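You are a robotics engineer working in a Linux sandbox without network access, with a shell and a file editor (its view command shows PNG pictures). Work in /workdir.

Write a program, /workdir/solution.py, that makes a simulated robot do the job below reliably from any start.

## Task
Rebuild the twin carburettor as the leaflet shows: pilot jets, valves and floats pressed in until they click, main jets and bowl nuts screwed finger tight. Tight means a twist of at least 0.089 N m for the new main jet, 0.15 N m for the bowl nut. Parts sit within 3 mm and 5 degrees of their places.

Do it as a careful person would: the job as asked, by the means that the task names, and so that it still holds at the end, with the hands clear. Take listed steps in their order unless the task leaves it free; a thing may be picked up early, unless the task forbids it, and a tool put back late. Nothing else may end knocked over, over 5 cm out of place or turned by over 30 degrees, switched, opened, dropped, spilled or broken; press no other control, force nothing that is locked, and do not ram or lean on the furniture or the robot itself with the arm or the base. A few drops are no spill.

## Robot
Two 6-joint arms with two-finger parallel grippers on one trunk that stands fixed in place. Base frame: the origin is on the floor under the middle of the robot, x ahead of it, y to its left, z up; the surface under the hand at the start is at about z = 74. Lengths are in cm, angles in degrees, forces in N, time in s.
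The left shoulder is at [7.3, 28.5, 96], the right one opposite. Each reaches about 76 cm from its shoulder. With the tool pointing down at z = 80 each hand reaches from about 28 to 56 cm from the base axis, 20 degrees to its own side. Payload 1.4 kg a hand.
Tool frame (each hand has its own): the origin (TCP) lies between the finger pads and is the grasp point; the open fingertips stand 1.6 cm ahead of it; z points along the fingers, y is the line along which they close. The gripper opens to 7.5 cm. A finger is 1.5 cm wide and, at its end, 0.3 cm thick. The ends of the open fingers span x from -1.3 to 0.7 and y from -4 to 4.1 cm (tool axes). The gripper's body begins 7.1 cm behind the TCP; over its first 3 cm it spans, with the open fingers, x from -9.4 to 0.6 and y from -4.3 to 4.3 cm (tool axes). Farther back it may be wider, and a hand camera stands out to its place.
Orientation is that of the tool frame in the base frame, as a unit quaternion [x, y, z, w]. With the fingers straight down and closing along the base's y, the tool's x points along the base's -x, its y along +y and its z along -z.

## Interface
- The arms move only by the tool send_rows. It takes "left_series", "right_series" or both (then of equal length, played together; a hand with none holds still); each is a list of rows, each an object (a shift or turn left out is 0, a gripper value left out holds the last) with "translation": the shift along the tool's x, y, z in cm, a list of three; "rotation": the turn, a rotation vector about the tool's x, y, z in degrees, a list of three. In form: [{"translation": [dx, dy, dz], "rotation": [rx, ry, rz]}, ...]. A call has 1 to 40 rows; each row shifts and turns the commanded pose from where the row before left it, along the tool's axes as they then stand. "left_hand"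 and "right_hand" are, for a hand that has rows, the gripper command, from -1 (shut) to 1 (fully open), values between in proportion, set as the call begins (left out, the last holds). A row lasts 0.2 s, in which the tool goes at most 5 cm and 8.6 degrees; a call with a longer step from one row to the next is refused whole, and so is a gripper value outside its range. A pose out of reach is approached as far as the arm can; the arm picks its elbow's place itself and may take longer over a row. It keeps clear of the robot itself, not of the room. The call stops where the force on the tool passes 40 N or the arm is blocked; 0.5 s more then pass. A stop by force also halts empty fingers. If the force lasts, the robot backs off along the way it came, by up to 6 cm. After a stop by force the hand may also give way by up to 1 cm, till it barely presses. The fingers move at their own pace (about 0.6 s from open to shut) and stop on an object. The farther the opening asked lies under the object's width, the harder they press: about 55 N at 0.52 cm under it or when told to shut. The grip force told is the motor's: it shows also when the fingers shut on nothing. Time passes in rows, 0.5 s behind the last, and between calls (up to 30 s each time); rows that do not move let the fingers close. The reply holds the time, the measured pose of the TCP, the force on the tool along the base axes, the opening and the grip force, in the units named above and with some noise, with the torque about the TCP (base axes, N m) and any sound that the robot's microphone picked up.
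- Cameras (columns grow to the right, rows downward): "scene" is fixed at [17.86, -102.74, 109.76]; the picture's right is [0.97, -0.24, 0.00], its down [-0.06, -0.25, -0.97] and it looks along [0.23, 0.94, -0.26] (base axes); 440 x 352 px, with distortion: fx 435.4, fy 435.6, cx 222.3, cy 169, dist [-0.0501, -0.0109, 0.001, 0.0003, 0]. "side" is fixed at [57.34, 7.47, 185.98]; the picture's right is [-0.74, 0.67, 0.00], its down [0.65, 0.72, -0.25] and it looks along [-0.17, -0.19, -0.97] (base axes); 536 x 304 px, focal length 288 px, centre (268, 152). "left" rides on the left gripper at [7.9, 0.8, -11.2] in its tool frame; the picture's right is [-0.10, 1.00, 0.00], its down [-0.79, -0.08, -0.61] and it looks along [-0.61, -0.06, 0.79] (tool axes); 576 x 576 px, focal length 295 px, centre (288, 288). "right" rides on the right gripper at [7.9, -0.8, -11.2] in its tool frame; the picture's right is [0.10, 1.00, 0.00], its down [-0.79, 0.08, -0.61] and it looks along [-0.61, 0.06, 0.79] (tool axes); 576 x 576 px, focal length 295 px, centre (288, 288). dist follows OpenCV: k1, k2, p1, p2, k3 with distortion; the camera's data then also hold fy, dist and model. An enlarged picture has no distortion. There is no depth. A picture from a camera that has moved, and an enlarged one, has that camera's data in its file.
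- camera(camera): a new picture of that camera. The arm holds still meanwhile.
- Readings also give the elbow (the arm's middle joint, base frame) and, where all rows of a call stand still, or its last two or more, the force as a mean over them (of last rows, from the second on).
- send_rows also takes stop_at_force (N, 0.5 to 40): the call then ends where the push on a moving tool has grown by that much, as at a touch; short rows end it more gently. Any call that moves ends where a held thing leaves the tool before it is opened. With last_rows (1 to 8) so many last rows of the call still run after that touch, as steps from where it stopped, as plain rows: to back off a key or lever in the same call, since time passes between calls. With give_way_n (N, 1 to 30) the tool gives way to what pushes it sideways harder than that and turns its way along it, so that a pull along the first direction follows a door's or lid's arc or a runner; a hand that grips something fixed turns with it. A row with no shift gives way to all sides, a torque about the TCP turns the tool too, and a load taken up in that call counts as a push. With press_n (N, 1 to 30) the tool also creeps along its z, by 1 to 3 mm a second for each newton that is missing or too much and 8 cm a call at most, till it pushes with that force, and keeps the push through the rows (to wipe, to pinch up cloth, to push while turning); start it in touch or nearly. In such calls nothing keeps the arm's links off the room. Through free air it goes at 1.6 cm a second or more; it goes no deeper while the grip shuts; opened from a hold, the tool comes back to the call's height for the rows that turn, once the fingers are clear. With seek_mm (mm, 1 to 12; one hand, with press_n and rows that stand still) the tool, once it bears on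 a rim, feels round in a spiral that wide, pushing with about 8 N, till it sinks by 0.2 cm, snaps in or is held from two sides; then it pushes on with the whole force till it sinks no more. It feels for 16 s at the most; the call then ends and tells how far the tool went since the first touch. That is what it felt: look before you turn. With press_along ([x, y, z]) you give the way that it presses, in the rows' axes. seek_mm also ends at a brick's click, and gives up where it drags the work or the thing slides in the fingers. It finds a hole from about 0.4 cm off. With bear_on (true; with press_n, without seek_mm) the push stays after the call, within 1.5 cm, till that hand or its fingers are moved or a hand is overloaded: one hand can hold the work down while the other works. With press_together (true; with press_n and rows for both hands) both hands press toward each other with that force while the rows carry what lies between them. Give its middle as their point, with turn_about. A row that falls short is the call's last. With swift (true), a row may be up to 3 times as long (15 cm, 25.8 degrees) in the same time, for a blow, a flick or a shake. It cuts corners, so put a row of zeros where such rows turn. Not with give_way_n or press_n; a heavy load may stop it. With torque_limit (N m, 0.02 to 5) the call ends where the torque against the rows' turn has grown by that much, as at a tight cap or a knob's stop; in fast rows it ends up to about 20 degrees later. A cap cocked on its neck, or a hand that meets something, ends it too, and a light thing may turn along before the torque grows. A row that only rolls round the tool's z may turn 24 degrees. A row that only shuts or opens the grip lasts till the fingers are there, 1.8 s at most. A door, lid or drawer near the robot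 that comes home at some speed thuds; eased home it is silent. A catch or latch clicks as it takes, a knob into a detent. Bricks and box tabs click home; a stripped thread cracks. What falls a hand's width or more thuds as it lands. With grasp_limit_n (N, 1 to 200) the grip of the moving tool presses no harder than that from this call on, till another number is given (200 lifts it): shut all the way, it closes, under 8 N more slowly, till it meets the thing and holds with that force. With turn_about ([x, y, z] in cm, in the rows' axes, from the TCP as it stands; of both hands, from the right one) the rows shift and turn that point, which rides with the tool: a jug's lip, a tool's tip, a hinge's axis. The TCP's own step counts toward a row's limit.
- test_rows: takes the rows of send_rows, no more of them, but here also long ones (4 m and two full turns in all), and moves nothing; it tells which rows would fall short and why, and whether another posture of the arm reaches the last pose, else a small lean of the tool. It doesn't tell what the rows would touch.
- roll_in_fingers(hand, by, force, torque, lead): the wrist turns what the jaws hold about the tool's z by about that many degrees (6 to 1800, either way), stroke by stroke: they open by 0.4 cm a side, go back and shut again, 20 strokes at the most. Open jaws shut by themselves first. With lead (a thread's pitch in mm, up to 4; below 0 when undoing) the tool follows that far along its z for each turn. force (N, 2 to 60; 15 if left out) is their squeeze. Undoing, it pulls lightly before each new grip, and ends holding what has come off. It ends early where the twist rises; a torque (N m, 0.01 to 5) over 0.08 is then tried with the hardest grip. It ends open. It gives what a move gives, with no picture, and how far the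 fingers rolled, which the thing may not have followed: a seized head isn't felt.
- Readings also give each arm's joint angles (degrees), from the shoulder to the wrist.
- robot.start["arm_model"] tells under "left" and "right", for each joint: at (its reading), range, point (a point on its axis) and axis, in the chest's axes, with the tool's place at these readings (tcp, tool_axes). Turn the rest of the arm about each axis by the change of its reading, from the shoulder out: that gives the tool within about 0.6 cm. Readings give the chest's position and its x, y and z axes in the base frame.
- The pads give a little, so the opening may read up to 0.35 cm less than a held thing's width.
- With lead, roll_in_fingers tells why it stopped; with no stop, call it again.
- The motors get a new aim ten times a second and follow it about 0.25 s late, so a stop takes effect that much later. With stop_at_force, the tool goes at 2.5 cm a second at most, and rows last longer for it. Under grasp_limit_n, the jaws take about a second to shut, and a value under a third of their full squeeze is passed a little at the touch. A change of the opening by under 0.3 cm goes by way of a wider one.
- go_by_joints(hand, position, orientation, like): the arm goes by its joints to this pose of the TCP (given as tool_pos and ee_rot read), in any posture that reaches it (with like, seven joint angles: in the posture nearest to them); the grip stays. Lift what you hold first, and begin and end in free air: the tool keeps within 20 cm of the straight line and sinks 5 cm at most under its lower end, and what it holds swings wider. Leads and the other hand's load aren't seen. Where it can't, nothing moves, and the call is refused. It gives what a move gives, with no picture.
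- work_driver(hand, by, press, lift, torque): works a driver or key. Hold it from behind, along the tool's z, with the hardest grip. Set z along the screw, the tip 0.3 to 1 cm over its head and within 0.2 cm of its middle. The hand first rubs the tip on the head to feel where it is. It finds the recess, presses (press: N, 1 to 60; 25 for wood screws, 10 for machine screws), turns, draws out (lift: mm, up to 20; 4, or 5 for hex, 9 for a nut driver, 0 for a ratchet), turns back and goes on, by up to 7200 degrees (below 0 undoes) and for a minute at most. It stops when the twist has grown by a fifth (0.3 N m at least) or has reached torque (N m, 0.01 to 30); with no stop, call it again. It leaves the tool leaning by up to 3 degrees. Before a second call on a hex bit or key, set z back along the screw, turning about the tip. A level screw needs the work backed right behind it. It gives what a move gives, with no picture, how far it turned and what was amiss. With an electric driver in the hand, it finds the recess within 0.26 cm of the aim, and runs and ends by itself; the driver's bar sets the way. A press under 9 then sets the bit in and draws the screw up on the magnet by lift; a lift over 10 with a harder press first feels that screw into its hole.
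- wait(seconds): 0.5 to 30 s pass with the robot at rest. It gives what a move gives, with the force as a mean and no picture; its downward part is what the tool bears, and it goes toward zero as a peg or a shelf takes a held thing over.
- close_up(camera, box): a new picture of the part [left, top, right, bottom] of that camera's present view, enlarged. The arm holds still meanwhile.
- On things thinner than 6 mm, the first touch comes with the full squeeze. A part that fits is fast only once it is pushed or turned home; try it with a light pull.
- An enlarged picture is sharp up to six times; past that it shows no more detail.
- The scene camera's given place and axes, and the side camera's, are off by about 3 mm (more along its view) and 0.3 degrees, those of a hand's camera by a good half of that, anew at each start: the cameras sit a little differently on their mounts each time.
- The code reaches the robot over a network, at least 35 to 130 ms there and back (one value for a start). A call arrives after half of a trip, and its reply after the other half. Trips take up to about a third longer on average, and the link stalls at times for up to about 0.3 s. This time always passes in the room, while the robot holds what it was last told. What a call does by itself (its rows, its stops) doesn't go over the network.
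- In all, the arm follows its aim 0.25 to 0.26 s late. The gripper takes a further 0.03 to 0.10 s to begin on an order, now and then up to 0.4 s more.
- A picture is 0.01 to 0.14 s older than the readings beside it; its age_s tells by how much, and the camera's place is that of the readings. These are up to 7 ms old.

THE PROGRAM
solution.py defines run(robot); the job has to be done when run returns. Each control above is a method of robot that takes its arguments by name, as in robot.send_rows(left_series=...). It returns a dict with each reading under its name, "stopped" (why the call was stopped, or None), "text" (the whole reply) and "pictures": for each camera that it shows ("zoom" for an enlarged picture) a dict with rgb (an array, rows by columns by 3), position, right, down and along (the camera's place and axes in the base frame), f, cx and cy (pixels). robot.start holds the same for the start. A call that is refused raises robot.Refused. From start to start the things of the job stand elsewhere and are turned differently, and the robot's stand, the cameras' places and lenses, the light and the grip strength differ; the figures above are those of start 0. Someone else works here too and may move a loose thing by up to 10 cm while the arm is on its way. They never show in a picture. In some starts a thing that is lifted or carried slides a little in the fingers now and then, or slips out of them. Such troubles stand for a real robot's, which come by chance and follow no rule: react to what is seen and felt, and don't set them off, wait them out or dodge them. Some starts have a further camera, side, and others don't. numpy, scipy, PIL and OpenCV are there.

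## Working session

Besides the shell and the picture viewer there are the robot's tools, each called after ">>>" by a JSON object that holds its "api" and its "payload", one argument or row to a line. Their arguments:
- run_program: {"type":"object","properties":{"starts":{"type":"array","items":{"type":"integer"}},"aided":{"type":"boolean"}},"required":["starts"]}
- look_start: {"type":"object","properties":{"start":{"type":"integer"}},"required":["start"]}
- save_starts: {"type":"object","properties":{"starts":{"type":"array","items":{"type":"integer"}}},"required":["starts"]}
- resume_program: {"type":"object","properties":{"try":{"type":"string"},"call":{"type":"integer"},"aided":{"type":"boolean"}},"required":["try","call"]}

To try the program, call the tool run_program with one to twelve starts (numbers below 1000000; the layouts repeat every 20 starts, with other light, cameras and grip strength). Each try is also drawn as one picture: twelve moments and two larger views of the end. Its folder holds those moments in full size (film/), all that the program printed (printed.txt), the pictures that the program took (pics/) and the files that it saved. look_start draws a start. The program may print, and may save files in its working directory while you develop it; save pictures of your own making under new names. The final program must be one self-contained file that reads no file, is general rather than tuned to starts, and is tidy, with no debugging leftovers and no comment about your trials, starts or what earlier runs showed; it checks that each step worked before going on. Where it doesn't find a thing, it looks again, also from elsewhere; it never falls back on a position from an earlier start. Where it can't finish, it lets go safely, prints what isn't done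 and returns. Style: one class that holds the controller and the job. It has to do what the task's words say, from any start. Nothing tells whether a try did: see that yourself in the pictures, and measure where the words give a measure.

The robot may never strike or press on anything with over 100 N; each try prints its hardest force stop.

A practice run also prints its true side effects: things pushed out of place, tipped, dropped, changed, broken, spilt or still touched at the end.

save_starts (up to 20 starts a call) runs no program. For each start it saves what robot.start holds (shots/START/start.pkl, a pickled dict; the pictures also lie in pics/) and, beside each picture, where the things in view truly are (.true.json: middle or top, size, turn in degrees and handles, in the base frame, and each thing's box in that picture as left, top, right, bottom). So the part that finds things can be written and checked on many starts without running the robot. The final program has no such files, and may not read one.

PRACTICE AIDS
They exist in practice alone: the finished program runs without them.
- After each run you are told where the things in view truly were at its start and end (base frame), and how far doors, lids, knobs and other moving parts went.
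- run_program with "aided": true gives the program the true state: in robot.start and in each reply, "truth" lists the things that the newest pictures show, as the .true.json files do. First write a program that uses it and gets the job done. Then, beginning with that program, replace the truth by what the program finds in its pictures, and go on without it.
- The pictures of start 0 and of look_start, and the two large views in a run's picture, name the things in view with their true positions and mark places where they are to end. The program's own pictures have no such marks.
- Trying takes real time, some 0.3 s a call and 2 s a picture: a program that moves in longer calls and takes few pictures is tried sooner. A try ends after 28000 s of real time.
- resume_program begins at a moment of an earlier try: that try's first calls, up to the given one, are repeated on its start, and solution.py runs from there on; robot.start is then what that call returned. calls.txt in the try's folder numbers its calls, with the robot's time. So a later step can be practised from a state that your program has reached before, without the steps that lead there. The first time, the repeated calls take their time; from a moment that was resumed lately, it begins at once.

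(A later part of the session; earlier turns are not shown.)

```bash
cd /workdir && cat src/e_calibration.py src/g_planning.py src/h_control.py
```

```text
from d_things import *


# ---------------------------------------------------------------- calibration

TRIM_SPREAD = np.array([1.5, 0.6, 1, 3, 3, 4, 0.3, 0.3, 0.3, 0.3, 1, 0.01, 0.15, 0.15, 0.15])


def true_camera(view, trim, mount):
    """trim: the errors of the six joints, of the arm's stand (six) and of the camera's aim (three)."""
    return true_tool(view.hand, trim, view.joints, view.swing) @ nudged(mount, np.r_[0, 0, 0, trim[12:]])


def covered(view, shape, pose, margin=0.0):
    """A mask of the pixels that the shape's solids cover, grown by about margin (cm)."""
    mask = np.zeros(view.rgb.shape[:2], np.uint8)
    for corners in shape.hulls:
        depth = apply(inverse(view.pose) @ pose, corners)[:, 2]
        if depth.min() > 1:
            hull = cv2.convexHull(np.round(project(view, apply(pose, corners))).astype(np.int32))
            cv2.fillConvexPoly(mask, hull, 1)
            cv2.polylines(mask, [hull], True, 1, 1 + int(2 * margin * view.f / depth.mean()))
    return mask > 0


def bench_features(view):
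    """Spots of the bench's pattern: their rays in the camera's axes, their rough places and their descriptions."""
    cell, count = 0.14, 600
    corner = view.pose[:2, 3] - cell * count / 2
    free = from_above(view, np.uint8(~covered(view, *view.screens[0][:2], 0.5)), BENCH, corner, (count, count), cell)
    free[:, :max(0, int((18 - corner[0]) / cell))] = 0
    left, top, width, height = cv2.boundingRect(free)
    if min(width, height) < 40:
        return None
    corner, free = corner + cell * np.array([left, top]), free[top:top + height, left:left + width]
    grey = cv2.GaussianBlur(cv2.cvtColor(view.rgb, cv2.COLOR_RGB2GRAY), (0, 0), 1.0)
    grey = from_above(view, grey, BENCH, corner, (width, height), cell)
    spots, marks = cv2.SIFT_create(500, contrastThreshold=0.008).detectAndCompute(grey, cv2.erode(free, np.ones((9, 9))))
    if len(spots) < 10:
        return None
    places = np.array([[*(corner + cell * (np.array(spot.pt) - 0.25)), BENCH] for spot in spots])
    return Record(rays=unit(apply(inverse(view.pose), places)), places=places, marks=unit(marks).astype(np.float32))


def bench_matches(views):
    """Rows of two views' numbers and their two rays to the same spot of the bench."""
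    features, rows = [(i, found) for i, found in enumerate(map(bench_features, views)) if found], []
    for (i, a), (j, b) in itertools.combinations(features, 2):
        likeness = a.marks @ b.marks.T
        partner, (second, first) = likeness.argmax(1), np.partition(likeness, -2, axis=1)[:, -2:].T
        good = np.nonzero((1 - first < 0.6 * (1 - second)) & (length(a.places - b.places[partner]) < 12))[0]
        if len(good) >= 8:
            agree = cv2.estimateAffine2D(a.places[good, :2], b.places[partner[good], :2], ransacReprojThreshold=0.4)[1]
            good = good[agree.ravel() > 0]
        if len(good) >= 8:
            rows += [[i, j, *a.rays[k], *b.rays[partner[k]]] for k in good[::1 + len(good) // 40]]
    return np.array(rows).reshape(-1, 8)


def bench_gaps(cameras, matches):
    """How far apart (cm at 30 cm range) each match's two rays meet the bench."""
    places, ranges = [], 0
    for number, rays in ((matches[:, 0], matches[:, 2:5]), (matches[:, 1], matches[:, 5:8])):
        poses = cameras[number.astype(int)]
        rays = (poses[:, :3, :3] @ rays[..., None])[..., 0]
        reach = (BENCH - poses[:, 2, 3:]) / rays[:, 2:]
        places.append(poses[:, :2, 3] + rays[:, :2] * reach)
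        ranges += reach
    return (places[0] - places[1]) * 60 / ranges


def solve_trims(views, matches, mounts):
    """The arms' errors that make the views agree about the bench, and the median gap that is left."""
    def gaps(values):
        trims = dict(zip(HANDS, values.reshape(2, -1)))
        return bench_gaps(np.array([true_camera(view, trims[view.hand], mounts[view.hand]) for view in views]), matches)

    stiffness = 1 / np.tile(TRIM_SPREAD, 2) ** 2
    values = np.zeros(len(stiffness))
    for _ in range(3):
        now, step = gaps(values), np.zeros(len(values))
        rates = np.array([(gaps(values + 0.01 * axis) - now).ravel() / 0.01 for axis in np.eye(len(values))])
        for _ in range(6):
            left = length(now + (step @ rates).reshape(-1, 2))
            typical = np.median(left)
            weighted = rates * np.repeat(1 / (typical ** 2 + left ** 2 / 2), 2) * min(1.0, 300 / len(left))
            step = -np.linalg.solve(weighted @ rates.T + np.diag(stiffness), weighted @ now.ravel() + stiffness * values)
        values = values + step
    return dict(zip(HANDS, values.reshape(2, -1))), typical
from e_calibration import *


# ---------------------------------------------------------------- planning

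PAD = np.array([0.2, 0.0, 1.28])
PITCHES = range(-180, 180, 10)


def middle_of(thing):
    return apply(thing.pose, thing.kind.middle)


def surroundings(things, point, radius):
    """The solids and surface points of the things within radius of the point, as one shape in the base frame."""
    planes = np.concatenate([thing.kind.shape.planes @ inverse(thing.pose) for thing in things])
    middles = np.concatenate([apply(thing.pose, thing.kind.shape.middles) for thing in things])
    radii = np.concatenate([thing.kind.shape.radii for thing in things])
    cloud = np.concatenate([apply(thing.pose, thing.kind.cloud) for thing in things])
    near = length(middles - point) < radius + radii
    return Record(planes=planes[near].astype(np.float32), middles=middles[near], radii=radii[near],
                  cloud=cloud[length(cloud - point) < radius])


def room(scene, tool, opening):
    """The least distance between the hand and the scene, bench included."""
    hand = hand_shape(round(opening, 1))
    points = apply(tool, hand.cloud)
    lowest = points[:, 2].min()
    return min(lowest - BENCH, clearance(scene, np.eye(4), points),
               clearance(hand, tool, scene.cloud[scene.cloud[:, 2] > lowest - 1.5], 1.5))


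def raised(pose, height):
    return shift(0, 0, height) @ pose


def within_reach(hand, tool):
    """The joint angles for this pose, held a little inside their ranges."""
    return np.clip(backward(hand, tool), JOINT_RANGE[:, 0] + 0.1, JOINT_RANGE[:, 1] - 0.1)


def strain(arm, tool, lift):
    """How awkward it is for the arm to stand at this pose and lift (cm) over it; infinite out of reach."""
    if length(tool[:3, 3] - ARM_BASE[arm.hand]) > 72:
        return math.inf
    margin = math.inf
    for pose in (raised(tool, lift), tool):
        joints = read_joints(arm.hand, arm.trim, pose)
        margin = min(margin, joint_margin(joints), (math.degrees(joints[2]) + 72) / 2.5)
        if margin < 2:
            return math.inf
    return 8 / min(margin, 16) + 2 * max(0.0, abs(joints[4]) - 0.7)


def hold_pose(hold, yaw, pitch):
    """The tool in the part's axes."""
    return turn("z", yaw) @ shift(*hold[0]) @ pointing(hold[1], pitch) @ shift(*-PAD)


def make_station(arms, things, kind, pose, lift, spare):
    """A place where a part is taken or left, with the ways each hand reaches it, by hand, hold and pitch.

    spare: how much wider than the part the fingers have to open there.
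    """
    ways, level = {}, abs(pose[2, 2]) > 0.7
    for number, hold in enumerate(kind.holds):
        for yaw, pitch in itertools.product(range(0, 360, (kind.period or 10) if level else 180), PITCHES):
            if level and math.cos(math.radians(pitch)) * pose[2, 2] < 0.2:
                continue
            tool = pose @ hold_pose(hold, yaw, pitch)
            lean = math.degrees(math.atan2(-tool[2, 0], -tool[2, 2]))
            for arm in arms if -45 < lean < 75 else ():
                cost = strain(arm, tool, lift) + ((lean - 3) / 22) ** 2
                if cost < math.inf:
                    ways.setdefault((arm.hand, number, pitch), []).append(Record(tool=tool, cost=cost, room=None))
    return Record(kind=kind, pose=pose, lift=lift, spare=spare, ways=ways,
                  scene=surroundings(things, pose[:3, 3], 22))


def best_way(station, key):
    """The cheapest of a station's ways for one grip, once the room around the hand is counted in."""
    point, _, width = station.kind.holds[key[1]]
    while True:
        way = min(station.ways[key], key=lambda way: way.cost)
        if way.room is not None:
            return way
        way.room = room(station.scene, way.tool, width + station.spare)
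        if way.room > -0.1:
            way.room = min(way.room, room(station.scene, raised(way.tool, station.lift), width + station.spare))
        eye = apply(raised(way.tool, station.lift), [7.9, 0, -11.2])
        blind = hidden(station.scene, np.eye(4), eye, apply(station.pose, [point]))[0]
        way.cost += 0.8 / (way.room + 0.15) + 3 * blind if way.room > -0.1 else math.inf


def best_carry(start, end):
    """The cheapest grip with which one hand takes a part at one station and leaves it at the other."""
    def bound(key):
        return sum(min(way.cost for way in station.ways[key]) for station in (start, end))

    best = Record(cost=math.inf)
    for key in sorted(sorted(start.ways.keys() & end.ways.keys()), key=bound):
        if bound(key) < best.cost:
            take, leave = best_way(start, key), best_way(end, key)
            if take.cost + leave.cost < best.cost:
                best = Record(cost=take.cost + leave.cost, hand=key[0], width=start.kind.holds[key[1]][2],
                              start=start, end=end, take=take, leave=leave)
    return best


def route(arm, goal, things, opening):
    """Tool poses that lead to the goal, as low as the things on the way allow."""
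    start = arm.tool
    scene = surroundings(things, (start[:3, 3] + goal[:3, 3]) / 2, length(start[:3, 3] - goal[:3, 3]) / 2 + 25)
    best = -math.inf, None
    for height in (0, 84, 89, 93, 97, 101, 105):
        knots = [within_reach(arm.hand, raised(end, height - end[2, 3])) for end in (start, goal) if end[2, 3] < height]
        knots = [backward(arm.hand, start), *knots, backward(arm.hand, goal)]
        poses = [forward(arm.hand, joints) for a, b in zip(knots, knots[1:])
                 for joints in np.linspace(a, b, 2 + int(np.max(np.degrees(abs(b - a)) / [4, 5, 5, 7, 7, 8])))[1:]]
        worst = 0.0
        for pose in poses[:-1]:
            gap = room(scene, pose, opening)
            if arm.held:
                load = apply(pose @ arm.held.grip, arm.held.kind.cloud[::3])
                gap = min(gap, clearance(scene, np.eye(4), load), load[:, 2].min() - BENCH)
            worst = min(worst, gap - min(1.4, *(0.3 * length(pose[:3, 3] - end[:3, 3]) for end in (start, goal))))
            if worst <= best[0]:
                break
        else:
            best = worst, poses
        if worst == 0:
            break
    return best[1]


def spun(pose, about, degrees):
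    """The pose turned about the vertical through the origin of about."""
    return shift(*about[:3, 3]) @ turn("z", degrees) @ shift(*-about[:3, 3]) @ pose


def spin_range(arm, tool, about, way, scene, opening):
    """How far (degrees) the tool can be spun that way round."""
    for degrees in range(5, 200, 5):
        pose = spun(tool, about, way * degrees)
        if strain(arm, pose, 0.5) > 2.2 or degrees % 15 == 0 and room(scene, pose, opening) < 0:
            return degrees - 5
    return degrees


def best_strokes(arms, things, kind, pose):
    """The hand and the pose from which it can give a screwed part its longest strokes."""
    scene, best = surroundings(things, pose[:3, 3], 25), Record(worth=-math.inf)
    for arm, pitch in itertools.product(arms, range(0, 55, 5)):
        outward = heading(pose[:3, 3] - ARM_BASE[arm.hand]) - heading(pose[:3, 0])
        tool = pose @ hold_pose(kind.holds[0], outward, pitch)
        if strain(arm, tool, 2) < 2.2:
            back, forth = (spin_range(arm, tool, pose, way, scene, kind.holds[0][2] + 1.4) for way in (1, -1))
            worth = min(back + forth, (back + forth) // 60 * 60 + 15, 195) - 1.5 * pitch
            if back + forth >= 60 and worth > best.worth:
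                best = Record(worth=worth, hand=arm.hand, tool=spun(tool, pose, back - (back + outward) % 60),
                              span=back + forth, pitch=pitch)
    return best
from g_planning import *


# ---------------------------------------------------------------- the robot and the job

# Poses of the left tool as x, y, z, yaw and pitch; the right one mirrors them.
PARKED = (22, 45, 100, 43, 5)
OUTLOOKS = ((26, 42, 100, 0, 0), (38, 44, 103, 10, 22), (41, 38, 100, -75, 20), (40, 26, 101, 75, 25),
            (40, 17, 104, -10, 27), (42, 5, 102, -75, 25), (27, 12, 100, 0, 0), (33, 14, 97, -110, 0))


class Setback(Exception):
    """A step did not work out."""


class Rebuilder:
    """Drives the two arms and does the job."""

    def __init__(self, robot):
        self.robot, self.reading = robot, robot.start
        self.arms = {hand: Record(hand=hand, trim=np.zeros(len(TRIM_SPREAD)), swing=0.0, joints=None, command=None,
                                  held=None) for hand in HANDS}
        self.sounds = ""
        self.note(robot.start)
        for arm in self.arms.values():
            arm.mount = arm.given_mount = inverse(arm.read) @ camera_pose(robot.start["pictures"][arm.hand])

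    # ------------------------------------------------------------ moving

    def note(self, reading):
        self.reading = reading
        self.sounds += "".join(line for line in reading.get("text", "").splitlines() if line.startswith("heard"))
        for hand, arm in self.arms.items():
            arm.read = shift(*reading[hand + "_tool_pos"])
            arm.read[:3, :3] = Rotation.from_quat(reading[hand + "_ee_rot"]).as_matrix()
            joints = backward(hand, arm.read)
            if arm.joints is not None:
                arm.swing = float(np.clip(arm.swing + math.degrees(joints[0] - arm.joints[0]) / 0.105, -1, 1))
            arm.joints, arm.opening = joints, reading[hand + "_opening"]
            arm.tool = true_tool(hand, arm.trim, joints, arm.swing)
            arm.force = np.array(reading.get(hand + "_mean force", reading[hand + "_contact_force"]))

    def send(self, arm, poses, opening=None, pace=4.0, rest=0, load=None, **options):
        """Leads the tool through these true poses, by at most pace (cm) a row, and then rests for some rows.

        load: a force and a torque that the pads are to exert there; the soft joints are wound up by that much.
        """
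        steps, command = [], arm.joints if arm.command is None else arm.command
        last = forward(arm.hand, command)
        for pose in poses:
            command = read_joints(arm.hand, arm.trim, pose, arm.swing)
            if load is not None:
                command += load_torques(arm.hand, backward(arm.hand, pose), apply(pose, PAD), *load) / JOINT_STIFFNESS
            aim = forward(arm.hand, command)
            whole = offset(last, aim)
            for between in blend(last, aim, max(1, math.ceil(max(length(whole[:3]) / pace, length(whole[3:]) / 8.4)))):
                steps.append(offset(last, between))
                last = between
        if poses:
            arm.command = None if load is None else command
        rows = [{"translation": step[:3].tolist(), "rotation": step[3:].tolist()}
                for step in steps + [np.zeros(6)] * rest]
        if opening is not None:
            options[arm.hand + "_hand"] = min(1.0, opening / 3.75 - 1)
        for first in range(0, len(rows), 40):
            self.note(self.robot.send_rows(**{arm.hand + "_series": rows[first:first + 40]}, **options))
            if self.reading["stopped"]:
                arm.command = None
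                return False
        return True

    def swing_to(self, arm, pose, **options):
        start, end = backward(arm.hand, arm.tool), backward(arm.hand, pose)
        count = 1 + int(np.degrees(abs(end - start).max()) / 5)
        return self.send(arm, [forward(arm.hand, joints) for joints in np.linspace(start, end, count + 1)[1:]], **options)

    # ------------------------------------------------------------ seeing

    def picture(self, arm, box):
        taken = self.robot.close_up(camera=arm.hand, box=box)["pictures"]["zoom"]
        view = Record(hand=arm.hand, rgb=np.asarray(taken["rgb"], np.uint8), f=taken["f"], cache={}, swing=arm.swing,
                      centre=np.array([taken["cx"], taken["cy"]]) - 0.5, opening=arm.opening,
                      joints=backward(arm.hand, camera_pose(taken) @ inverse(arm.given_mount)))
        return self.placed(view)

    def placed(self, view):
        """Gives the view the camera's true pose, as far as it is known, and the hand as a screen before it."""
        arm = self.arms[view.hand]
        view.tool = true_tool(arm.hand, arm.trim, view.joints, view.swing)
        view.pose = true_camera(view, arm.trim, arm.mount)
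        view.screens = [(hand_shape(round(view.opening, 1)), view.tool, 0.05)]
        return view

    def look(self, arm, point, width):
        """An enlarged picture about width (cm) across around the point, or None where that is out of sight."""
        lens = self.robot.start["pictures"][arm.hand]
        local, size = apply(inverse(arm.tool @ arm.mount), point), len(lens["rgb"])
        middle = size / 2 + lens["f"] * local[:2] / max(local[2], 1.0)
        if middle.min() < 0 or middle.max() > size:
            return None
        side = int(np.clip(width * lens["f"] * length(local) / local[2] ** 2, size / 6, size))
        left, top = (int(value) for value in np.clip(middle - side / 2, 0, size - side))
        return self.picture(arm, [left, top, left + side, top + side])

    def find_mounts(self, views):
        """Shifts each camera on its hand until the open fingertips are seen where they are."""
        for arm in self.arms.values():
            shifts, tips = [], fingertips(arm.opening)
            own = [self.placed(view) for view in views if view.hand == arm.hand]
            for pair in zip(own[0:10:2], own[1:10:2]):
                pair = [Record(**{**vars(view), "pose": inverse(view.tool) @ view.pose, "screens": [], "cache": {}})
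                        for view in pair]
                shifts.append(fit(tips, np.eye(4), pair, [0.2] * 3 + [0] * 3, (0.5, 0.4, 0.3, 0.2, 0.1, 0.05)).pose[:3, 3])
            arm.mount = shift(*-np.median(shifts, axis=0)) @ arm.mount

    def survey(self):
        """Pictures of the whole bench from both hands; they also tell the arms' true joint offsets."""
        views = []
        for arm in self.arms.values():
            self.swing_to(arm, self.outlook(arm, *PARKED), opening=7.5)
        for arm in self.arms.values():
            for outlook in OUTLOOKS:
                self.swing_to(arm, self.outlook(arm, *outlook), rest=3)
                views += [self.picture(arm, [left, 0, left + 300, 300]) for left in (0, 276)]
            self.swing_to(arm, self.outlook(arm, *PARKED))
        self.find_mounts(views)
        matches = bench_matches(views)
        if len(matches) < 60:
            raise Setback("the bench shows too little pattern to calibrate the arms")
        trims, self.gap = solve_trims(views, matches, {hand: arm.mount for hand, arm in self.arms.items()})
        for hand, arm in self.arms.items():
            arm.trim = trims[hand]
        self.find_mounts(views)
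        self.note(self.reading)
        return [self.placed(view) for view in views]

    @staticmethod
    def outlook(arm, x, y, z, yaw, pitch):
        side = 1 if arm.hand == "left" else -1
        return shift(x, side * y, z) @ pointing(side * yaw, pitch)
```

```bash
cd /workdir && cat src/i_handling.py dev/debug.py dev/x_lib.py dev/x7.py dev/off.py dev/build.py dev/ed.py
```

```text
    def others(self, *apart):
        return [thing for thing in self.things if not any(thing is one for one in apart)]

    def screens_near(self, point, *apart):
        return [(surroundings(self.others(*apart), point, 14), np.eye(4), -0.03)]

    def seat_of(self, kind, chamber):
        return self.carb.pose @ CHAMBERS[chamber] @ kind.seat

    def locate(self, arm, part, radius):
        """Finds a resting part within radius of where it is thought to be."""
        kind, middle = part.kind, middle_of(part)
        view = self.look(arm, middle, kind.size + 2 * radius)
        poses = [part.pose @ turn("z", yaw) for yaw in ((0, -15, 15, 30) if kind.period == 60 else (0,))]
        lean = 0.5 if kind.period < 180 and abs(part.pose[2, 2]) > 0.995 else 5
        found = match(kind.shape, poses, view, radius, [0.3, 0.3, 0.15, lean, lean, 6 if kind.period else 0],
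                      self.screens_near(middle, part))
        self.show("locate", view, kind.shape, part.pose, found)
        if found.share > 0.4:
            part.pose = found.pose
        return found.share > 0.4

    def locate_carb(self, arm, chamber, width):
        """Measures the carburettor's pose from the edges of its chambers and of the large parts on them."""
        middle = (self.carb.pose @ CHAMBERS[chamber])[:3, 3]
        large = [thing for thing in self.things if thing.chamber is not None and thing.kind.period > 60]
        shape = assembly(tuple((thing.kind.name, thing.chamber) for thing in large))
        screens = self.screens_near(middle, self.carb, arm.held, *large)
        if arm.held:
            screens.append((arm.held.kind.shape, arm.tool @ arm.held.grip, 0.05))
        level = shift(*middle[:2], BENCH + RIM) @ turn("z", heading(self.carb.pose[:3, 0]))
        for reach, yaws, size in ((0.8, (0,), width), (3, range(-6, 7, 2), max(width, 24))):
            view = self.look(arm, middle, size)
            found = match(shape, [level @ turn("z", yaw) @ inverse(CHAMBERS[chamber]) for yaw in yaws], view, reach,
                          [0.3, 0.3, 0.2, 0.4, 0.4, 1], screens)
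            self.show("carb", view, shape, self.carb.pose, found)
            if found.share > 0.4:
                self.move_carb(found.pose)
                return
        raise Setback("the carburettor is not where it was")

    def move_carb(self, pose):
        change = pose @ inverse(self.carb.pose)
        for thing in self.things:
            if thing is self.carb or thing.chamber is not None:
                thing.pose = change @ thing.pose

    def locate_held(self, arm):
        """Measures how the part lies in the fingers."""
        part = arm.held
        middle = apply(arm.tool @ part.grip, part.kind.middle)
        view = self.look(arm, middle, part.kind.size + 1.5)
        poses = [view.tool @ shift(*PAD) @ turn("y", swung) @ shift(*-PAD) @ part.grip for swung in range(-24, 25, 6)]
        found = match(part.kind.shape, poses, view, 0.8, [0.2, 0.2, 0.2, 4, 4, 4 if part.kind.period else 0],
                      self.screens_near(middle, part))
        self.show("held", view, part.kind.shape, view.tool @ part.grip, found)
        if found.share < 0.4:
            raise Setback(f"the {part.kind.name} is not in the hand")
        part.grip = inverse(view.tool) @ found.pose

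    # ------------------------------------------------------------ handling

    def travel(self, arm, goal, opening=None):
        widest = max(arm.opening, opening or 0)
        if not self.send(arm, route(arm, goal, self.others(arm.held), widest), opening, rest=2):
            raise Setback(f"the {arm.hand} arm was stopped on its way")

    def use(self, hand):
        """Parks the other arm."""
        for arm in self.arms.values():
            parked = self.outlook(arm, *PARKED)
            if arm.hand != hand and length(arm.tool[:3, 3] - parked[:3, 3]) > 6:
                self.travel(arm, parked)
        return self.arms.get(hand)

    def settle(self, arm, goal, tolerance=0.05, tries=5, depth=0.2):
        """Small moves until the pads or the held part's pins are within tolerance (cm) sideways and depth in height."""
        marks = apply(arm.held.grip, arm.held.kind.pins) if arm.held else PAD[None]
        for attempt in range(tries):
            errors = apply(goal, marks) - apply(arm.tool, marks)
            if length(errors[:, :2]).max() < tolerance and abs(errors[:, 2]).max() < depth:
                return
            self.send(arm, [nudged(arm.tool, offset(arm.tool, goal) * (0.8 if attempt else 1))], pace=0.6)

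    def set_fingers(self, arm, opening, force=30):
        self.send(arm, [], opening, rest=1, grasp_limit_n=force)

    def pick(self, part, carry):
        arm, hold = self.arms[carry.hand], inverse(part.pose) @ carry.take.tool
        opening = min(7.5, carry.width + carry.start.spare + float(np.clip(carry.take.room - 0.2, 0, 0.6)))
        self.travel(arm, raised(carry.take.tool, carry.start.lift), opening)
        if not self.locate(arm, part, 1.5):
            raise Setback(f"the {part.kind.name} is not where it was")
        self.settle(arm, raised(part.pose @ hold, carry.start.lift - 0.7), 0.15, depth=0.5)
        self.settle(arm, raised(part.pose @ hold, 0.2), 0.15, depth=0.3)
        if not self.locate(arm, part, 0.6):
            raise Setback(f"the {part.kind.name} is not where it was")
        self.settle(arm, part.pose @ hold, 0.06, depth=0.08)
        self.grasp(arm, part, hold, part.kind.squeeze)
        self.send(arm, [raised(arm.tool, carry.start.lift)], pace=0.8)

    def grasp(self, arm, part, hold, force):
        part.grip = inverse(arm.tool) @ part.pose
        part.grip[1, 3] = inverse(hold)[1, 3]
        self.set_fingers(arm, 0, force)
        self.trace("shut", arm.opening, self.reading[arm.hand + "_gripper_force"], offset(inverse(hold), part.grip))
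        arm.held = part

    def tool_for(self, arm, pose):
        """The tool pose that brings the held part to this pose, or to the nearest one that looks the same."""
        kind, now = arm.held.kind, arm.tool @ arm.held.grip
        twist = heading((inverse(pose) @ aimed(now, pose[:3, 2]))[:3, 0])
        if kind.period >= 180:
            twist -= wrap(twist, kind.period)
        return pose @ turn("z", twist) @ inverse(arm.held.grip)

    def plan(self, part, chamber):
        kind, arms, things = part.kind, self.arms.values(), self.others(part)
        start = make_station(arms, things, kind, part.pose, kind.height - kind.holds[0][0][2] + 2, 0.8)
        end = make_station(arms, things, kind, self.seat_of(kind, chamber), kind.entry + 1.2, 0.0)
        return best_carry(start, end)

    # ------------------------------------------------------------ fitting

    def over_seat(self, arm, chamber, height, aside=(0, 0)):
        """The tool pose that holds the part that high over its seat, and aside (cm) ahead of and beside the hand."""
        along = turn("z", heading(arm.tool[:3, 1]) - 90)[:2, :2]
        return shift(*along @ aside, height) @ self.tool_for(arm, self.seat_of(arm.held.kind, chamber))

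    def height_left(self, arm, chamber):
        kind = arm.held.kind
        return float((apply(arm.tool @ arm.held.grip, kind.pins) - apply(self.seat_of(kind, chamber), kind.pins))[:, 2].mean())

    def enter(self, arm, chamber):
        """Lowers the held part until it has entered its holes, trying a little aside where it stands on a rim."""
        kind, self.sounds = arm.held.kind, ""
        for aside in ((0, 0), (0, 0), (-0.12, 0), (0.12, 0), (0, 0.12), (0, -0.12)):
            self.settle(arm, self.over_seat(arm, chamber, kind.entry + 0.5, aside), 0.12, 2)
            self.locate_carb(arm, chamber, kind.outlook)
            self.settle(arm, self.over_seat(arm, chamber, kind.entry + 0.25, aside), 0.05, 4)
            self.trace("hover", self.rel(arm, chamber))
            self.send(arm, [self.over_seat(arm, chamber, kind.entry - 0.15, aside)], pace=0.2)
            self.trace("down", self.rel(arm, chamber))
            self.send(arm, [self.over_seat(arm, chamber, kind.entry - 0.3, aside)], pace=0.2, rest=2, load=(-2 * UP, 0))
            self.trace("bear", self.rel(arm, chamber))
            if self.height_left(arm, chamber) < kind.entry - kind.sink:
                return
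            self.send(arm, [raised(arm.tool, 0.9)], pace=0.5)
            self.locate_held(arm)
        raise Setback(f"the {kind.name} does not go in")

    def press(self, arm, chamber):
        """Pushes harder and harder until the part clicks."""
        for force in range(4, arm.held.kind.push + 1, 3):
            self.send(arm, [self.over_seat(arm, chamber, 0)], pace=0.3, rest=3, load=(-force * UP, 0))
            self.trace("press", force, self.rel(arm, chamber))
            if self.sounds:
                break
        self.send(arm, [arm.tool], pace=0.6)
        return bool(self.sounds)

    def let_go(self, arm, spare, lift):
        part, tool = arm.held, arm.tool
        part.pose, arm.held = tool @ part.grip, None
        self.set_fingers(arm, part.kind.holds[0][2] + spare)
        if lift:
            self.send(arm, [raised(tool, lift)], pace=0.6, rest=1)

    def stroke(self, arm, most):
        """Turns the held part clockwise as far as the arm can; tells how far it went where the torque stopped it."""
        part = arm.held
        axis = aimed(arm.tool @ part.grip, UP)
        start = self.tool_for(arm, axis)
        scene = surroundings(self.others(part), axis[:3, 3], 25)
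        span = min(most, spin_range(arm, start, axis, -1, scene, arm.opening))
        poses = [spun(start, axis, -degrees) for degrees in range(0, span + 1, 5)]
        self.send(arm, poses[:1], load=(-2 * UP, 0))
        stopped = not self.send(arm, poses[1:], load=(-2 * UP, 0), torque_limit=part.kind.twist)
        turned = (heading(start[:3, 1]) - heading(arm.tool[:3, 1]) + 20) % 360 - 20
        self.trace("stroke", span, turned, stopped, self.rel(arm, part.chamber))
        self.send(arm, [arm.tool])
        return turned if stopped else math.inf

    def screw(self, arm):
        """Screws the held part down stroke by stroke, until a fresh grip can hardly turn it any more."""
        part, kind, stops = arm.held, arm.held.kind, 0
        for _ in range(30):
            turned = self.stroke(arm, 195)
            stops = stops + 1 if turned < math.inf else 0
            self.let_go(arm, 1.2, 1.6)
            if stops >= 2 and turned < 25:
                return arm
            seat = self.seat_of(kind, part.chamber)
            part.pose = raised(seat, np.clip(part.pose[2, 3] - seat[2, 3], 0, kind.thread)) @ turn(
                "z", heading((inverse(seat) @ part.pose)[:3, 0]))
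            plan = best_strokes(self.arms.values(), self.others(part), kind, part.pose)
            arm = self.use(plan.hand)
            self.travel(arm, raised(plan.tool, 1.6), kind.holds[0][2] + 1.2)
            for height, tolerance in ((0.3, 0.15), (0, 0.07)):
                if not self.locate(arm, part, 0.6):
                    raise Setback(f"the {kind.name} is not on its thread")
                yaw = heading(arm.tool[:3, 1]) - 90 - heading(part.pose[:3, 0])
                hold = hold_pose(kind.holds[0], yaw - wrap(yaw, 60), plan.pitch)
                self.settle(arm, raised(part.pose @ hold, height), tolerance, 3, tolerance + 0.03)
            self.grasp(arm, part, hold, 45)
        raise Setback(f"the {kind.name} does not get tight")
import pickle,time,sys,resource
cv2.setNumThreads(1)
np.set_printoptions(precision=2,suppress=True,linewidth=200)
def log(*a):
    if 'runs' in os.getcwd():
        with open('log.txt','a') as f: print(*a,file=f)
    else: print(*a)
def pack(v): return {**{k:x for k,x in vars(v).items() if k not in('rgb','cache','screens')},'jpg':cv2.imencode('.jpg',v.rgb[...,::-1],[cv2.IMWRITE_JPEG_QUALITY,96,cv2.IMWRITE_JPEG_SAMPLING_FACTOR,cv2.IMWRITE_JPEG_SAMPLING_FACTOR_444])[1]}
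class Spy:
    def __init__(s,r,n=0):
        s.r=r;s.start=r.start;s.Refused=r.Refused;s.n=n;s.truth={};s.now=[];s.take(r.start)
        if n: s.start={**s.wait(seconds=.5),'pictures':pickle.load(open('/workdir/shots/0/start.pkl','rb'))['pictures']}
    def take(s,o):
        if o.get('truth'): s.now=o['truth']
        for t in o.get('truth') or []: s.truth[t['name'],tuple(np.round(t['centre']))]=t
    def __getattr__(s,name):
        def f(**k):
            o=getattr(s.r,name)(**k);s.n+=1;s.take(o)
            extra=[l for l in o['text'].split('\n') if not l.startswith(('left','right','chest','clock','taken','head'))]
            if (extra and name not in('close_up','camera')) or o.get('stopped'): log('   #',s.n,name,o.get('stopped'),extra)
            return o
        return f
NAMES={'emulsion tube':TUBE,'new pilot jet':PILOT,'float valve':VALVE,'new main jet':MAIN,'carburettor float':FLOAT,'bowl gasket':GASKET,'carburettor bowl':BOWL,'bowl nut':NUT,'twin carburettor':CARB}
def from_truth(truth):
    T=[Record(kind=STAND,pose=np.eye(4),chamber=None)]
    for t in truth:
        k=NAMES.get(t['name'])
        if k:
            T.append(Record(kind=k,pose=shift(*t['centre'][:2],t['foot_top_z'][0])@turn('z',t['yaw'])@shift(0,-k.middle[1]),chamber=None))
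            if k is GASKET and t['centre'][2]<78: T.append(Record(kind=TRAY,pose=T[-1].pose@shift(-5,-5.8,-1.8),chamber=None))
    return T
def overlay(v,items,size=400,crop=1.0):
    P=[outline(s,p,v,v.screens,most=500).pixels for s,p in items];A=np.vstack(P+[np.zeros((0,2))])
    lo,w=np.zeros(2),v.rgb.shape[1]
    if crop and len(A)>3: w=min(w,max(np.ptp(A,axis=0))*1.3*crop);lo=np.clip((A.min(0)+A.max(0))/2-w/2,0,v.rgb.shape[1]-w)
    k=size/w;im=cv2.warpAffine(v.rgb,np.array([[k,0,-k*lo[0]],[0,k,-k*lo[1]]]),(size,size),flags=cv2.INTER_CUBIC)
    for pts,c in zip(P,[(255,0,0),(0,255,0),(0,128,255)]*9):
        for p in (pts-lo)*k: cv2.circle(im,(int(round(p[0]*8)),int(round(p[1]*8))),4,c,-1,cv2.LINE_AA,3)
    return np.ascontiguousarray(im[::-1,::-1])
class Dev(Rebuilder):
    def trace(s,*a): log('%d t%.0f'%(s.robot.n,s.reading['clock']),*[round(x,2) if isinstance(x,float) else x for x in a])
    def show(s,tag,v,shape,before,f):
        if v is None: return s.trace(tag,'NO VIEW')
        c=shift(*shape.points.mean(0));s.trace(tag,(f.pose@c-before@c)[:3,3],offset(before,f.pose)[3:],'share %.2f len %.1f'%(f.share,f.length))
        os.makedirs('v',exist_ok=True);n='v/%04d_%s'%(s.robot.n,tag);cv2.imwrite(n+'.jpg',overlay(v,[(shape,f.pose)])[...,::-1]);pickle.dump((pack(v),before,f.pose),open(n+'.p','wb'))
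    def rel(s,arm,ch):
        seat=s.seat_of(arm.held.kind,ch);P=arm.tool@arm.held.grip;h=heading(arm.tool[:3,1])-90
        return '%s h %.2f tilt %.1f F %s T %s op %.2f'%(turn('z',-h)[:2,:3]@(P-seat)[:3,3],s.height_left(arm,ch),angle(P[:3,2],seat[:3,2]),arm.force.round(1),s.reading[arm.hand+'_ft_torque'],arm.opening)
    def where(s,kind):
        s.trace('truth',[(t['centre'],t['foot_top_z'],t['yaw'],t['tilt']) for t in s.robot.now if NAMES.get(t['name']) is kind])
    def save(s,name):
        K={id(k):n for n,k in globals().items() if isinstance(k,Record)}
        pickle.dump(dict(arms={h:{**vars(a),'held':[t is a.held for t in s.things]} for h,a in s.arms.items()},things=[{**vars(t),'kind':K[id(t.kind)]} for t in s.things]),open('state_%s.p'%name,'wb'));s.trace('SAVED',name)
    def restore(s,f):
        d=pickle.load(open(f,'rb'));s.things=[Record(**{**t,'kind':globals()[t['kind']]}) for t in d['things']];s.carb=[t for t in s.things if t.kind is CARB][0]
        for h,a in d['arms'].items(): s.arms[h]=Record(**{**a,'held':s.things[a['held'].index(True)] if any(a['held']) else None})
        s.note(s.reading)
def yaw_of(T): return heading(T[:3,1])-90
def START(): return int(os.getcwd().split('start')[-1].split('_')[0])
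class X(Dev):
    def begin(b):
        V=b.survey();b.things=from_truth(b.robot.truth.values());b.carb=C=[t for t in b.things if t.kind is CARB][0]
        F=[fit(CHAMBER_PAIR,sweep(CHAMBER_PAIR,[C.pose],v,3,.15,v.screens)[0][1],[v],[.5]*3+[.2,.2,2],[.4,.3,.2,.1,.05]) for v in V if outline(CHAMBER_PAIR,C.pose,v,v.screens).length>120]
        f=max(F,key=lambda f:f.share).pose;G=shift(*f[:2,3],BENCH)@turn('z',heading(f[:3,0]))@inverse(C.pose)
        for t in b.things[1:]: t.pose=G@t.pose
        b.save('survey')
    def fetch(s,kind,ch):
        t=time.process_time();opts=[(s.plan(p,ch),p) for p in s.things if p.kind is kind and p.chamber is None and (kind is not BOWL or p.pose[2,3]>74.5 or START() not in(7,))];carry,part=min(opts,key=lambda o:o[0].cost)
        s.trace('=====',kind.name,ch,[round(o[0].cost,1) for o in opts]);s.trace(carry.hand,'room',carry.take.room,carry.leave.room,'q',np.degrees(backward(carry.hand,carry.take.tool)).round(),np.degrees(backward(carry.hand,carry.leave.tool)).round(),'cpu',time.process_time()-t)
        arm=s.use(carry.hand);s.pick(part,carry)
        s.travel(arm,raised(carry.leave.tool,carry.end.lift+(2.5 if kind is BOWL else 0)));s.locate_held(arm);s.locate_carb(arm,ch,kind.outlook+3)
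        return arm,part
    def put(s,kind,ch):
        arm,part=s.fetch(kind,ch);s.enter(arm,ch);s.save(kind.name[-4:].strip()+str(ch))
        if kind.push: s.press(arm,ch)
        else:
            s.send(arm,[s.over_seat(arm,ch,.25 if kind is GASKET else kind.thread)],pace=.25);s.trace('low',s.rel(arm,ch))
            if kind is not GASKET: s.send(arm,[s.over_seat(arm,ch,kind.thread)],pace=.25,rest=2,load=(-3*UP,0));s.trace('low',s.rel(arm,ch))
        part.chamber=ch
        if kind.twist: arm=s.screw(arm)
        else: s.send(arm,[arm.tool]);z=arm.tool[2,3];s.let_go(arm,.1 if kind is VALVE else .3 if kind.size<4 else .8,3);s.trace('rose',arm.tool[2,3]-z,arm.opening)
        s.locate_carb(arm,ch,part.kind.outlook+3);s.locate(arm,part,.4);s.trace('SEATED',offset(s.seat_of(part.kind,ch),part.pose));s.where(part.kind)
        return arm,part
    def overtighten(s,arm,part):
        kind=part.kind;plan=best_strokes(s.arms.values(),s.others(part),kind,part.pose);arm=s.use(plan.hand);s.travel(arm,raised(plan.tool,1.6));hold=inverse(part.pose)@plan.tool
        s.locate(arm,part,.5);s.settle(arm,part.pose@hold);s.grasp(arm,part,hold,200);T=arm.tool;s.sounds=''
        for a in range(4,101,4):
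            s.send(arm,[spun(T,part.pose,-a)],rest=2,load=(-2*UP,0));s.trace('OVER',a,'lag %.1f'%wrap(yaw_of(arm.tool)-yaw_of(T)+a),s.rel(arm,part.chamber))
            if s.sounds or s.reading[arm.hand+'_ft_torque'][2]>1.0: break
        s.send(arm,[arm.tool]);s.let_go(arm,1.2,3);s.locate(arm,part,.5);s.where(kind);s.where(CARB)
import traceback
def run(robot):
  s=X(Spy(robot));s.begin();S=START()
  try:
    if S==7:
        arm=s.arms['right']
        for p in(0,-10,-20,-30,15,30,45):
            at=lambda h,y:s.carb.pose@CHAMBERS[1]@shift(2.95,0,h)@hold_pose(((0,0,0),0,0),y,p)
            c,y=min((strain(arm,at(.4,y),2),y) for y in(90,-90,70,110,50,130,30,150,0,180,-30,210));s.trace('=== pitch',p,y,c)
            if c>20: continue
            s.travel(arm,at(2.2,y),0.1);s.locate_carb(arm,1,14);s.settle(arm,at(1.1,y))
            s.send(arm,[at(.6,y)],pace=.15);s.send(arm,[at(.3,y)],pace=.15,rest=2,load=(-1.5*UP,0));s.send(arm,[arm.tool],rest=2,load=(-1*UP,0));s.locate_carb(arm,1,14)
            s.trace('TOUCH',p,apply(inverse(s.carb.pose@CHAMBERS[1])@arm.tool,PAD),arm.force);s.send(arm,[at(2.5,y)],pace=.6)
        return
    for k,c in {13:[(TUBE,0),(VALVE,0),(MAIN,0)],18:[(GASKET,1),(BOWL,1),(NUT,1)],6:[(TUBE,1),(VALVE,1),(MAIN,1)]}[S]: a,p=s.put(k,c)
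    s.overtighten(a,p)
  except Exception: log(traceback.format_exc())
import os,sys,glob
for k in('OMP','OPENBLAS'): os.environ[k+'_NUM_THREADS']='1'
import re
_s=''
for _f in sorted(glob.glob('/workdir/src/*.py')): _s+=re.sub(r'^from [a-z]_\w+ import \*\n','',open(_f).read(),flags=re.M)+'\n'
_s+=open('/workdir/dev/debug.py').read();open('/tmp/all_%d.py'%os.getpid(),'w').write(_s);exec(compile(_s,'/tmp/all_%d.py'%os.getpid(),'exec'))
def unpack(d):
    v=Record(**d);v.rgb=np.ascontiguousarray(cv2.imdecode(v.jpg,1)[...,::-1]);v.cache={};v.screens=[(hand_shape(round(v.opening,1)),v.tool,.05)];return v
def survey(s):
    d=pickle.load(open(sorted(glob.glob(f'/workdir/runs/*_start{s}/survey.p'))[-1],'rb'));d['views']=[unpack(v) for v in d['views']];return Record(**d)
def draw(v,items,size=576,crop=False):
    P=[outline(s,p,v,[*v.screens,*[(a,b,-.03) for a,b in items if b is not p]],most=700).pixels for s,p in items];A=np.vstack(P+[np.zeros((0,2))])
    lo,w=np.zeros(2),v.rgb.shape[1]
    if crop and len(A)>3: w=max(np.ptp(A,axis=0))*1.25*crop;lo=(A.min(0)+A.max(0))/2-w/2
    k=size/w;im=cv2.warpAffine(v.rgb,np.array([[k,0,-k*lo[0]],[0,k,-k*lo[1]]]),(size,size),flags=cv2.INTER_CUBIC)
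    for pts,c in zip(P,[(255,0,0),(0,255,0),(0,128,255),(255,0,255),(0,255,255)]*9):
        for p in (pts-lo)*k: cv2.circle(im,(int(round(p[0]*8)),int(round(p[1]*8))),5,c,-1,cv2.LINE_AA,3)
    return np.ascontiguousarray(im[::-1,::-1])
def label(im,t): cv2.putText(im,str(t),(3,14),0,.45,(0,0,0),3);cv2.putText(im,str(t),(3,14),0,.45,(255,255,0),1);return im
def sheet(ims,cols,out='/workdir/pics/m.jpg'):
    ims=list(ims);ims+=[ims[0]*0]*(-len(ims)%cols)
    cv2.imwrite(out,np.vstack([np.hstack(ims[i:i+cols]) for i in range(0,len(ims),cols)])[...,::-1],[cv2.IMWRITE_JPEG_QUALITY,90])
import sys,glob,re
parts=[re.sub(r'^from [a-z]_\w+ import \*\n','',open(f).read(),flags=re.M) for f in sorted(glob.glob('src/*.py'))]
s=''
for p in parts:
    p=p.strip('\n')+'\n';s+=('' if not s else '\n' if p.startswith('    ') else '\n\n')+p
if len(sys.argv)>1:
    s="import os\nfor k in('OMP','OPENBLAS'): os.environ[k+'_NUM_THREADS']='1'\n"+s+'\n\n'+open('dev/debug.py').read()+''.join('\n\n'+open(f).read() for f in sys.argv[1:] if f!='-')
else: s=''.join(l for l in s.splitlines(True) if not re.match(r'\s*(self\.)?(trace|show|save)\(',l))
open('solution.py','w').write(s);compile(s,'solution.py','exec');print(len(s.splitlines()),'lines')
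def sub(p,*pairs):
    p='/workdir/'+p;s=open(p).read()
    for a,b in pairs:
        assert a in s,(p,a);s=s.replace(a,b)
    open(p,'w').write(s)
def between(p,a,b,new):
    p='/workdir/'+p;s=open(p).read();i=s.index(a);j=s.index(b,i) if b else len(s);open(p,'w').write(s[:i]+new+s[j:])
```

```bash
cd /workdir && sed -i 's/v.screens)\[0\]\[1\]/v.screens)[0].pose/' dev/x_lib.py && python dev/build.py dev/x_lib.py dev/x7.py
```

```text
1327 lines
```

>>> {"api": "run_program", "payload": {
  "starts": [7,13,18,6],
  "aided": true
}}

```text
start 7: the program ran to its end; ended at 190 s after 128 calls; force stops 0; side effects: none; picture: runs/021_start7/film.png
truly, at the start (base frame, cm): twin carburettor middle [41.0, -6.0, 80.2], turned -90.0 degrees; emulsion tube middle [32.2, 10.4, 76.4], turned -70.0 degrees; bowl gasket middle [42.8, 14.0, 75.9], turned -90.0 degrees; carburettor bowl middle [33.0, 30.5, 76.3], turned 82.0 degrees; emulsion tube middle [35.5, -25.1, 76.4], turned -136.0 degrees; bowl gasket middle [42.8, -36.0, 75.9], turned -90.0 degrees; carburettor bowl middle [46.5, -24.7, 76.5], turned 149.0 degrees; new main jet middle [27.2, 21.2, 77.5], turned -90.0 degrees; new pilot jet middle [46.2, 7.3, 75.1], turned -138.0 degrees; float valve middle [22.9, 20.3, 74.9], turned 72.0 degrees; carburettor float middle [27.4, 5.1, 75.2], turned -168.0 degrees; bowl nut middle [34.4, 19.1, 76.7], turned -107.0 degrees; new main jet middle [27.2, -28.8, 77.5], turned -90.0 degrees; new pilot jet middle [42.0, -42.1, 75.1], turned 106.0 degrees; float valve middle [22.4, -29.2, 74.9], turned 61.0 degrees; carburettor float middle [38.5, -49.5, 75.2], turned 135.0 degrees
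truly, at the end (base frame, cm): twin carburettor middle [41.0, -6.0, 80.2], turned -90.0 degrees; emulsion tube middle [32.2, 10.4, 76.4], turned -70.0 degrees; bowl gasket middle [42.8, 14.0, 75.9], turned -90.0 degrees; carburettor bowl middle [33.0, 30.5, 76.3], turned 82.0 degrees; emulsion tube middle [35.5, -25.1, 76.4], turned -136.0 degrees; bowl gasket middle [42.8, -36.0, 75.9], turned -90.0 degrees; carburettor bowl middle [46.5, -24.7, 76.5], turned 149.0 degrees; new main jet middle [27.2, 21.2, 77.5], turned -90.0 degrees; new pilot jet middle [46.2, 7.3, 75.1], turned -138.0 degrees; float valve middle [22.9, 20.3, 74.9], turned 72.0 degrees; carburettor float middle [27.4, 5.1, 75.2], turned -168.0 degrees; bowl nut middle [34.4, 19.1, 76.7], turned -107.0 degrees; new main jet middle [27.2, -28.8, 77.5], turned -90.0 degrees; new pilot jet middle [42.0, -42.1, 75.1], turned 106.0 degrees; float valve middle [22.4, -29.2, 74.9], turned 61.0 degrees; carburettor float middle [38.5, -49.5, 75.2], turned 135.0 degrees

start 13: the program ran to its end; ended at 416 s after 272 calls; force stops 0; side effects: none; picture: runs/021_start13/film.png
truly, at the start (base frame, cm): twin carburettor middle [42.2, -0.8, 80.2], turned -88.0 degrees; emulsion tube middle [29.6, 22.8, 76.4], turned 140.0 degrees; bowl gasket middle [42.8, 19.0, 75.9], turned -90.0 degrees; carburettor bowl middle [43.6, 35.1, 76.4], turned -167.0 degrees; emulsion tube middle [27.9, -40.3, 75.6], turned -113.0 degrees; bowl gasket middle [41.1, -30.3, 75.9], turned -85.0 degrees; carburettor bowl middle [40.2, -20.3, 76.5], turned -85.0 degrees; new main jet middle [27.2, 26.2, 77.5], turned -90.0 degrees; new pilot jet middle [24.7, 12.4, 75.1], turned -112.0 degrees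; float valve middle [36.5, 34.9, 74.9], turned -167.0 degrees; carburettor float middle [26.7, 40.4, 75.2], turned -96.0 degrees; bowl nut middle [27.6, 6.4, 75.9], turned -72.0 degrees; new main jet middle [25.0, -24.5, 77.5], turned -85.0 degrees; new pilot jet middle [35.5, -39.1, 75.1], turned 143.0 degrees; float valve middle [30.7, -29.6, 75.7], turned -83.0 degrees; carburettor float middle [25.7, -0.1, 75.2], turned 107.0 degrees
truly, at the end (base frame, cm): twin carburettor middle [42.2, -0.8, 80.2], turned -88.0 degrees; emulsion tube middle [42.0, 4.7, 85.7], turned -169.0 degrees; bowl gasket middle [42.8, 19.0, 75.9], turned -90.0 degrees; carburettor bowl middle [43.6, 35.1, 76.4], turned -167.0 degrees; emulsion tube middle [27.9, -40.3, 75.6], turned -113.0 degrees; bowl gasket middle [41.1, -30.3, 75.9], turned -85.0 degrees; carburettor bowl middle [40.2, -20.3, 76.5], turned -85.0 degrees; new main jet middle [42.0, 4.7, 87.4], turned -117.0 degrees; new pilot jet middle [24.7, 12.4, 75.1], turned -112.0 degrees; float valve middle [43.7, 4.8, 84.8], turned -48.0 degrees; carburettor float middle [26.7, 40.4, 75.2], turned -96.0 degrees; bowl nut middle [27.6, 6.4, 75.9], turned -72.0 degrees; new main jet middle [25.0, -24.5, 77.5], turned -85.0 degrees; new pilot jet middle [35.5, -39.1, 75.1], turned 143.0 degrees; float valve middle [30.7, -29.6, 75.7], turned -83.0 degrees; carburettor float middle [25.7, -0.1, 75.2], turned 107.0 degrees

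start 18: the program ran to its end; ended at 460 s after 302 calls; force stops 0; side effects: none; picture: runs/021_start18/film.png
truly, at the start (base frame, cm): twin carburettor middle [42.6, -10.9, 80.2], turned -87.0 degrees; emulsion tube middle [26.7, -7.9, 75.6], turned -46.0 degrees; bowl gasket middle [43.3, 8.5, 75.9], turned -91.0 degrees; carburettor bowl middle [46.8, 20.2, 76.5], turned -58.0 degrees; emulsion tube middle [32.8, -0.8, 75.6], turned 93.0 degrees; bowl gasket middle [42.8, -41.0, 75.9], turned -90.0 degrees; carburettor bowl middle [42.8, -31.0, 76.5], turned -90.0 degrees; new main jet middle [27.8, 15.9, 77.5], turned -91.0 degrees; new pilot jet middle [32.0, 12.6, 75.9], turned 166.0 degrees; float valve middle [35.0, 15.3, 75.7], turned 62.0 degrees; carburettor float middle [33.5, 32.5, 75.2], turned -99.0 degrees; bowl nut middle [22.1, 21.6, 75.9], turned -139.0 degrees; new main jet middle [27.2, -33.8, 77.5], turned -90.0 degrees; new pilot jet middle [27.4, -24.5, 75.1], turned -34.0 degrees; float valve middle [23.6, -44.9, 74.9], turned -5.0 degrees; carburettor float middle [24.7, -17.0, 75.2], turned 130.0 degrees
truly, at the end (base frame, cm): twin carburettor middle [42.5, -10.9, 80.2], turned -87.0 degrees; emulsion tube middle [26.7, -7.9, 75.6], turned -46.0 degrees; bowl gasket middle [43.3, 8.5, 75.9], turned -91.0 degrees; carburettor bowl middle [46.8, 20.2, 76.5], turned -58.0 degrees; emulsion tube middle [32.8, -0.8, 75.6], turned 93.0 degrees; bowl gasket middle [42.8, -16.5, 84.9], turned -88.0 degrees; carburettor bowl middle [42.8, -16.4, 86.7], turned -88.0 degrees; new main jet middle [27.8, 15.9, 77.5], turned -91.0 degrees; new pilot jet middle [32.0, 12.6, 75.9], turned 166.0 degrees; float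 valve middle [35.0, 15.3, 75.7], turned 62.0 degrees; carburettor float middle [33.5, 32.5, 75.2], turned -99.0 degrees; bowl nut middle [42.8, -16.4, 87.7], turned 114.0 degrees; new pilot jet middle [27.4, -24.5, 75.1], turned -34.0 degrees; carburettor float middle [24.7, -17.0, 75.2], turned 130.0 degrees; bowl nut middle [36.2, -51.3, 75.9], turned 145.0 degrees; fallen leaf middle [25.5, 44.2, 74.2], turned -125.0 degrees

start 6: the program ran to its end; ended at 523 s after 411 calls; force stops 0; side effects: none; picture: runs/021_start6/film.png
truly, at the start (base frame, cm): twin carburettor middle [55.6, -11.5, 80.2], turned -92.0 degrees; emulsion tube middle [39.5, 2.1, 74.5], turned 155.0 degrees; bowl gasket middle [52.8, 9.0, 75.9], turned -90.0 degrees; carburettor bowl middle [52.6, 30.8, 75.7], turned -131.0 degrees; emulsion tube middle [41.8, -20.9, 75.6], turned -61.0 degrees; bowl gasket middle [52.8, -41.0, 75.9], turned -90.0 degrees; carburettor bowl middle [40.2, -49.4, 76.2], turned -169.0 degrees; new main jet middle [37.2, 16.2, 77.5], turned -90.0 degrees; new pilot jet middle [32.8, -0.2, 75.1], turned 56.0 degrees; float valve middle [48.2, 15.5, 75.7], turned 95.0 degrees; carburettor float middle [35.4, 30.3, 75.2], turned -171.0 degrees; bowl nut middle [41.4, -0.3, 75.9], turned -127.0 degrees; new main jet middle [37.2, -33.8, 77.5], turned -90.0 degrees; new pilot jet middle [31.8, -35.6, 75.1], turned 71.0 degrees; float valve middle [46.7, -49.5, 74.9], turned 135.0 degrees; carburettor float middle [39.6, -12.7, 75.2], turned -164.0 degrees
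truly, at the end (base frame, cm): twin carburettor middle [55.6, -11.5, 80.2], turned -92.0 degrees; emulsion tube middle [39.5, 2.1, 74.5], turned 155.0 degrees; bowl gasket middle [52.8, 9.0, 75.9], turned -90.0 degrees; carburettor bowl middle [52.6, 30.8, 75.7], turned -131.0 degrees; emulsion tube middle [54.2, -14.7, 85.0], turned -110.0 degrees; bowl gasket middle [52.8, -41.0, 75.9], turned -90.0 degrees; carburettor bowl middle [40.2, -49.4, 76.2], turned -169.0 degrees; new main jet middle [37.2, 16.2, 77.5], turned -90.0 degrees; new pilot jet middle [32.8, -0.2, 75.1], turned 56.0 degrees; float valve middle [48.2, 15.5, 75.7], turned 95.0 degrees; carburettor float middle [35.4, 30.3, 75.2], turned -171.0 degrees; bowl nut middle [41.4, -0.3, 75.9], turned -127.0 degrees; new main jet middle [55.4, -17.0, 87.4], turned 29.0 degrees; new pilot jet middle [31.8, -35.6, 75.1], turned 71.0 degrees; float valve middle [57.1, -17.0, 84.8], turned -116.0 degrees; carburettor float middle [39.6, -12.7, 75.2], turned -164.0 degrees
```

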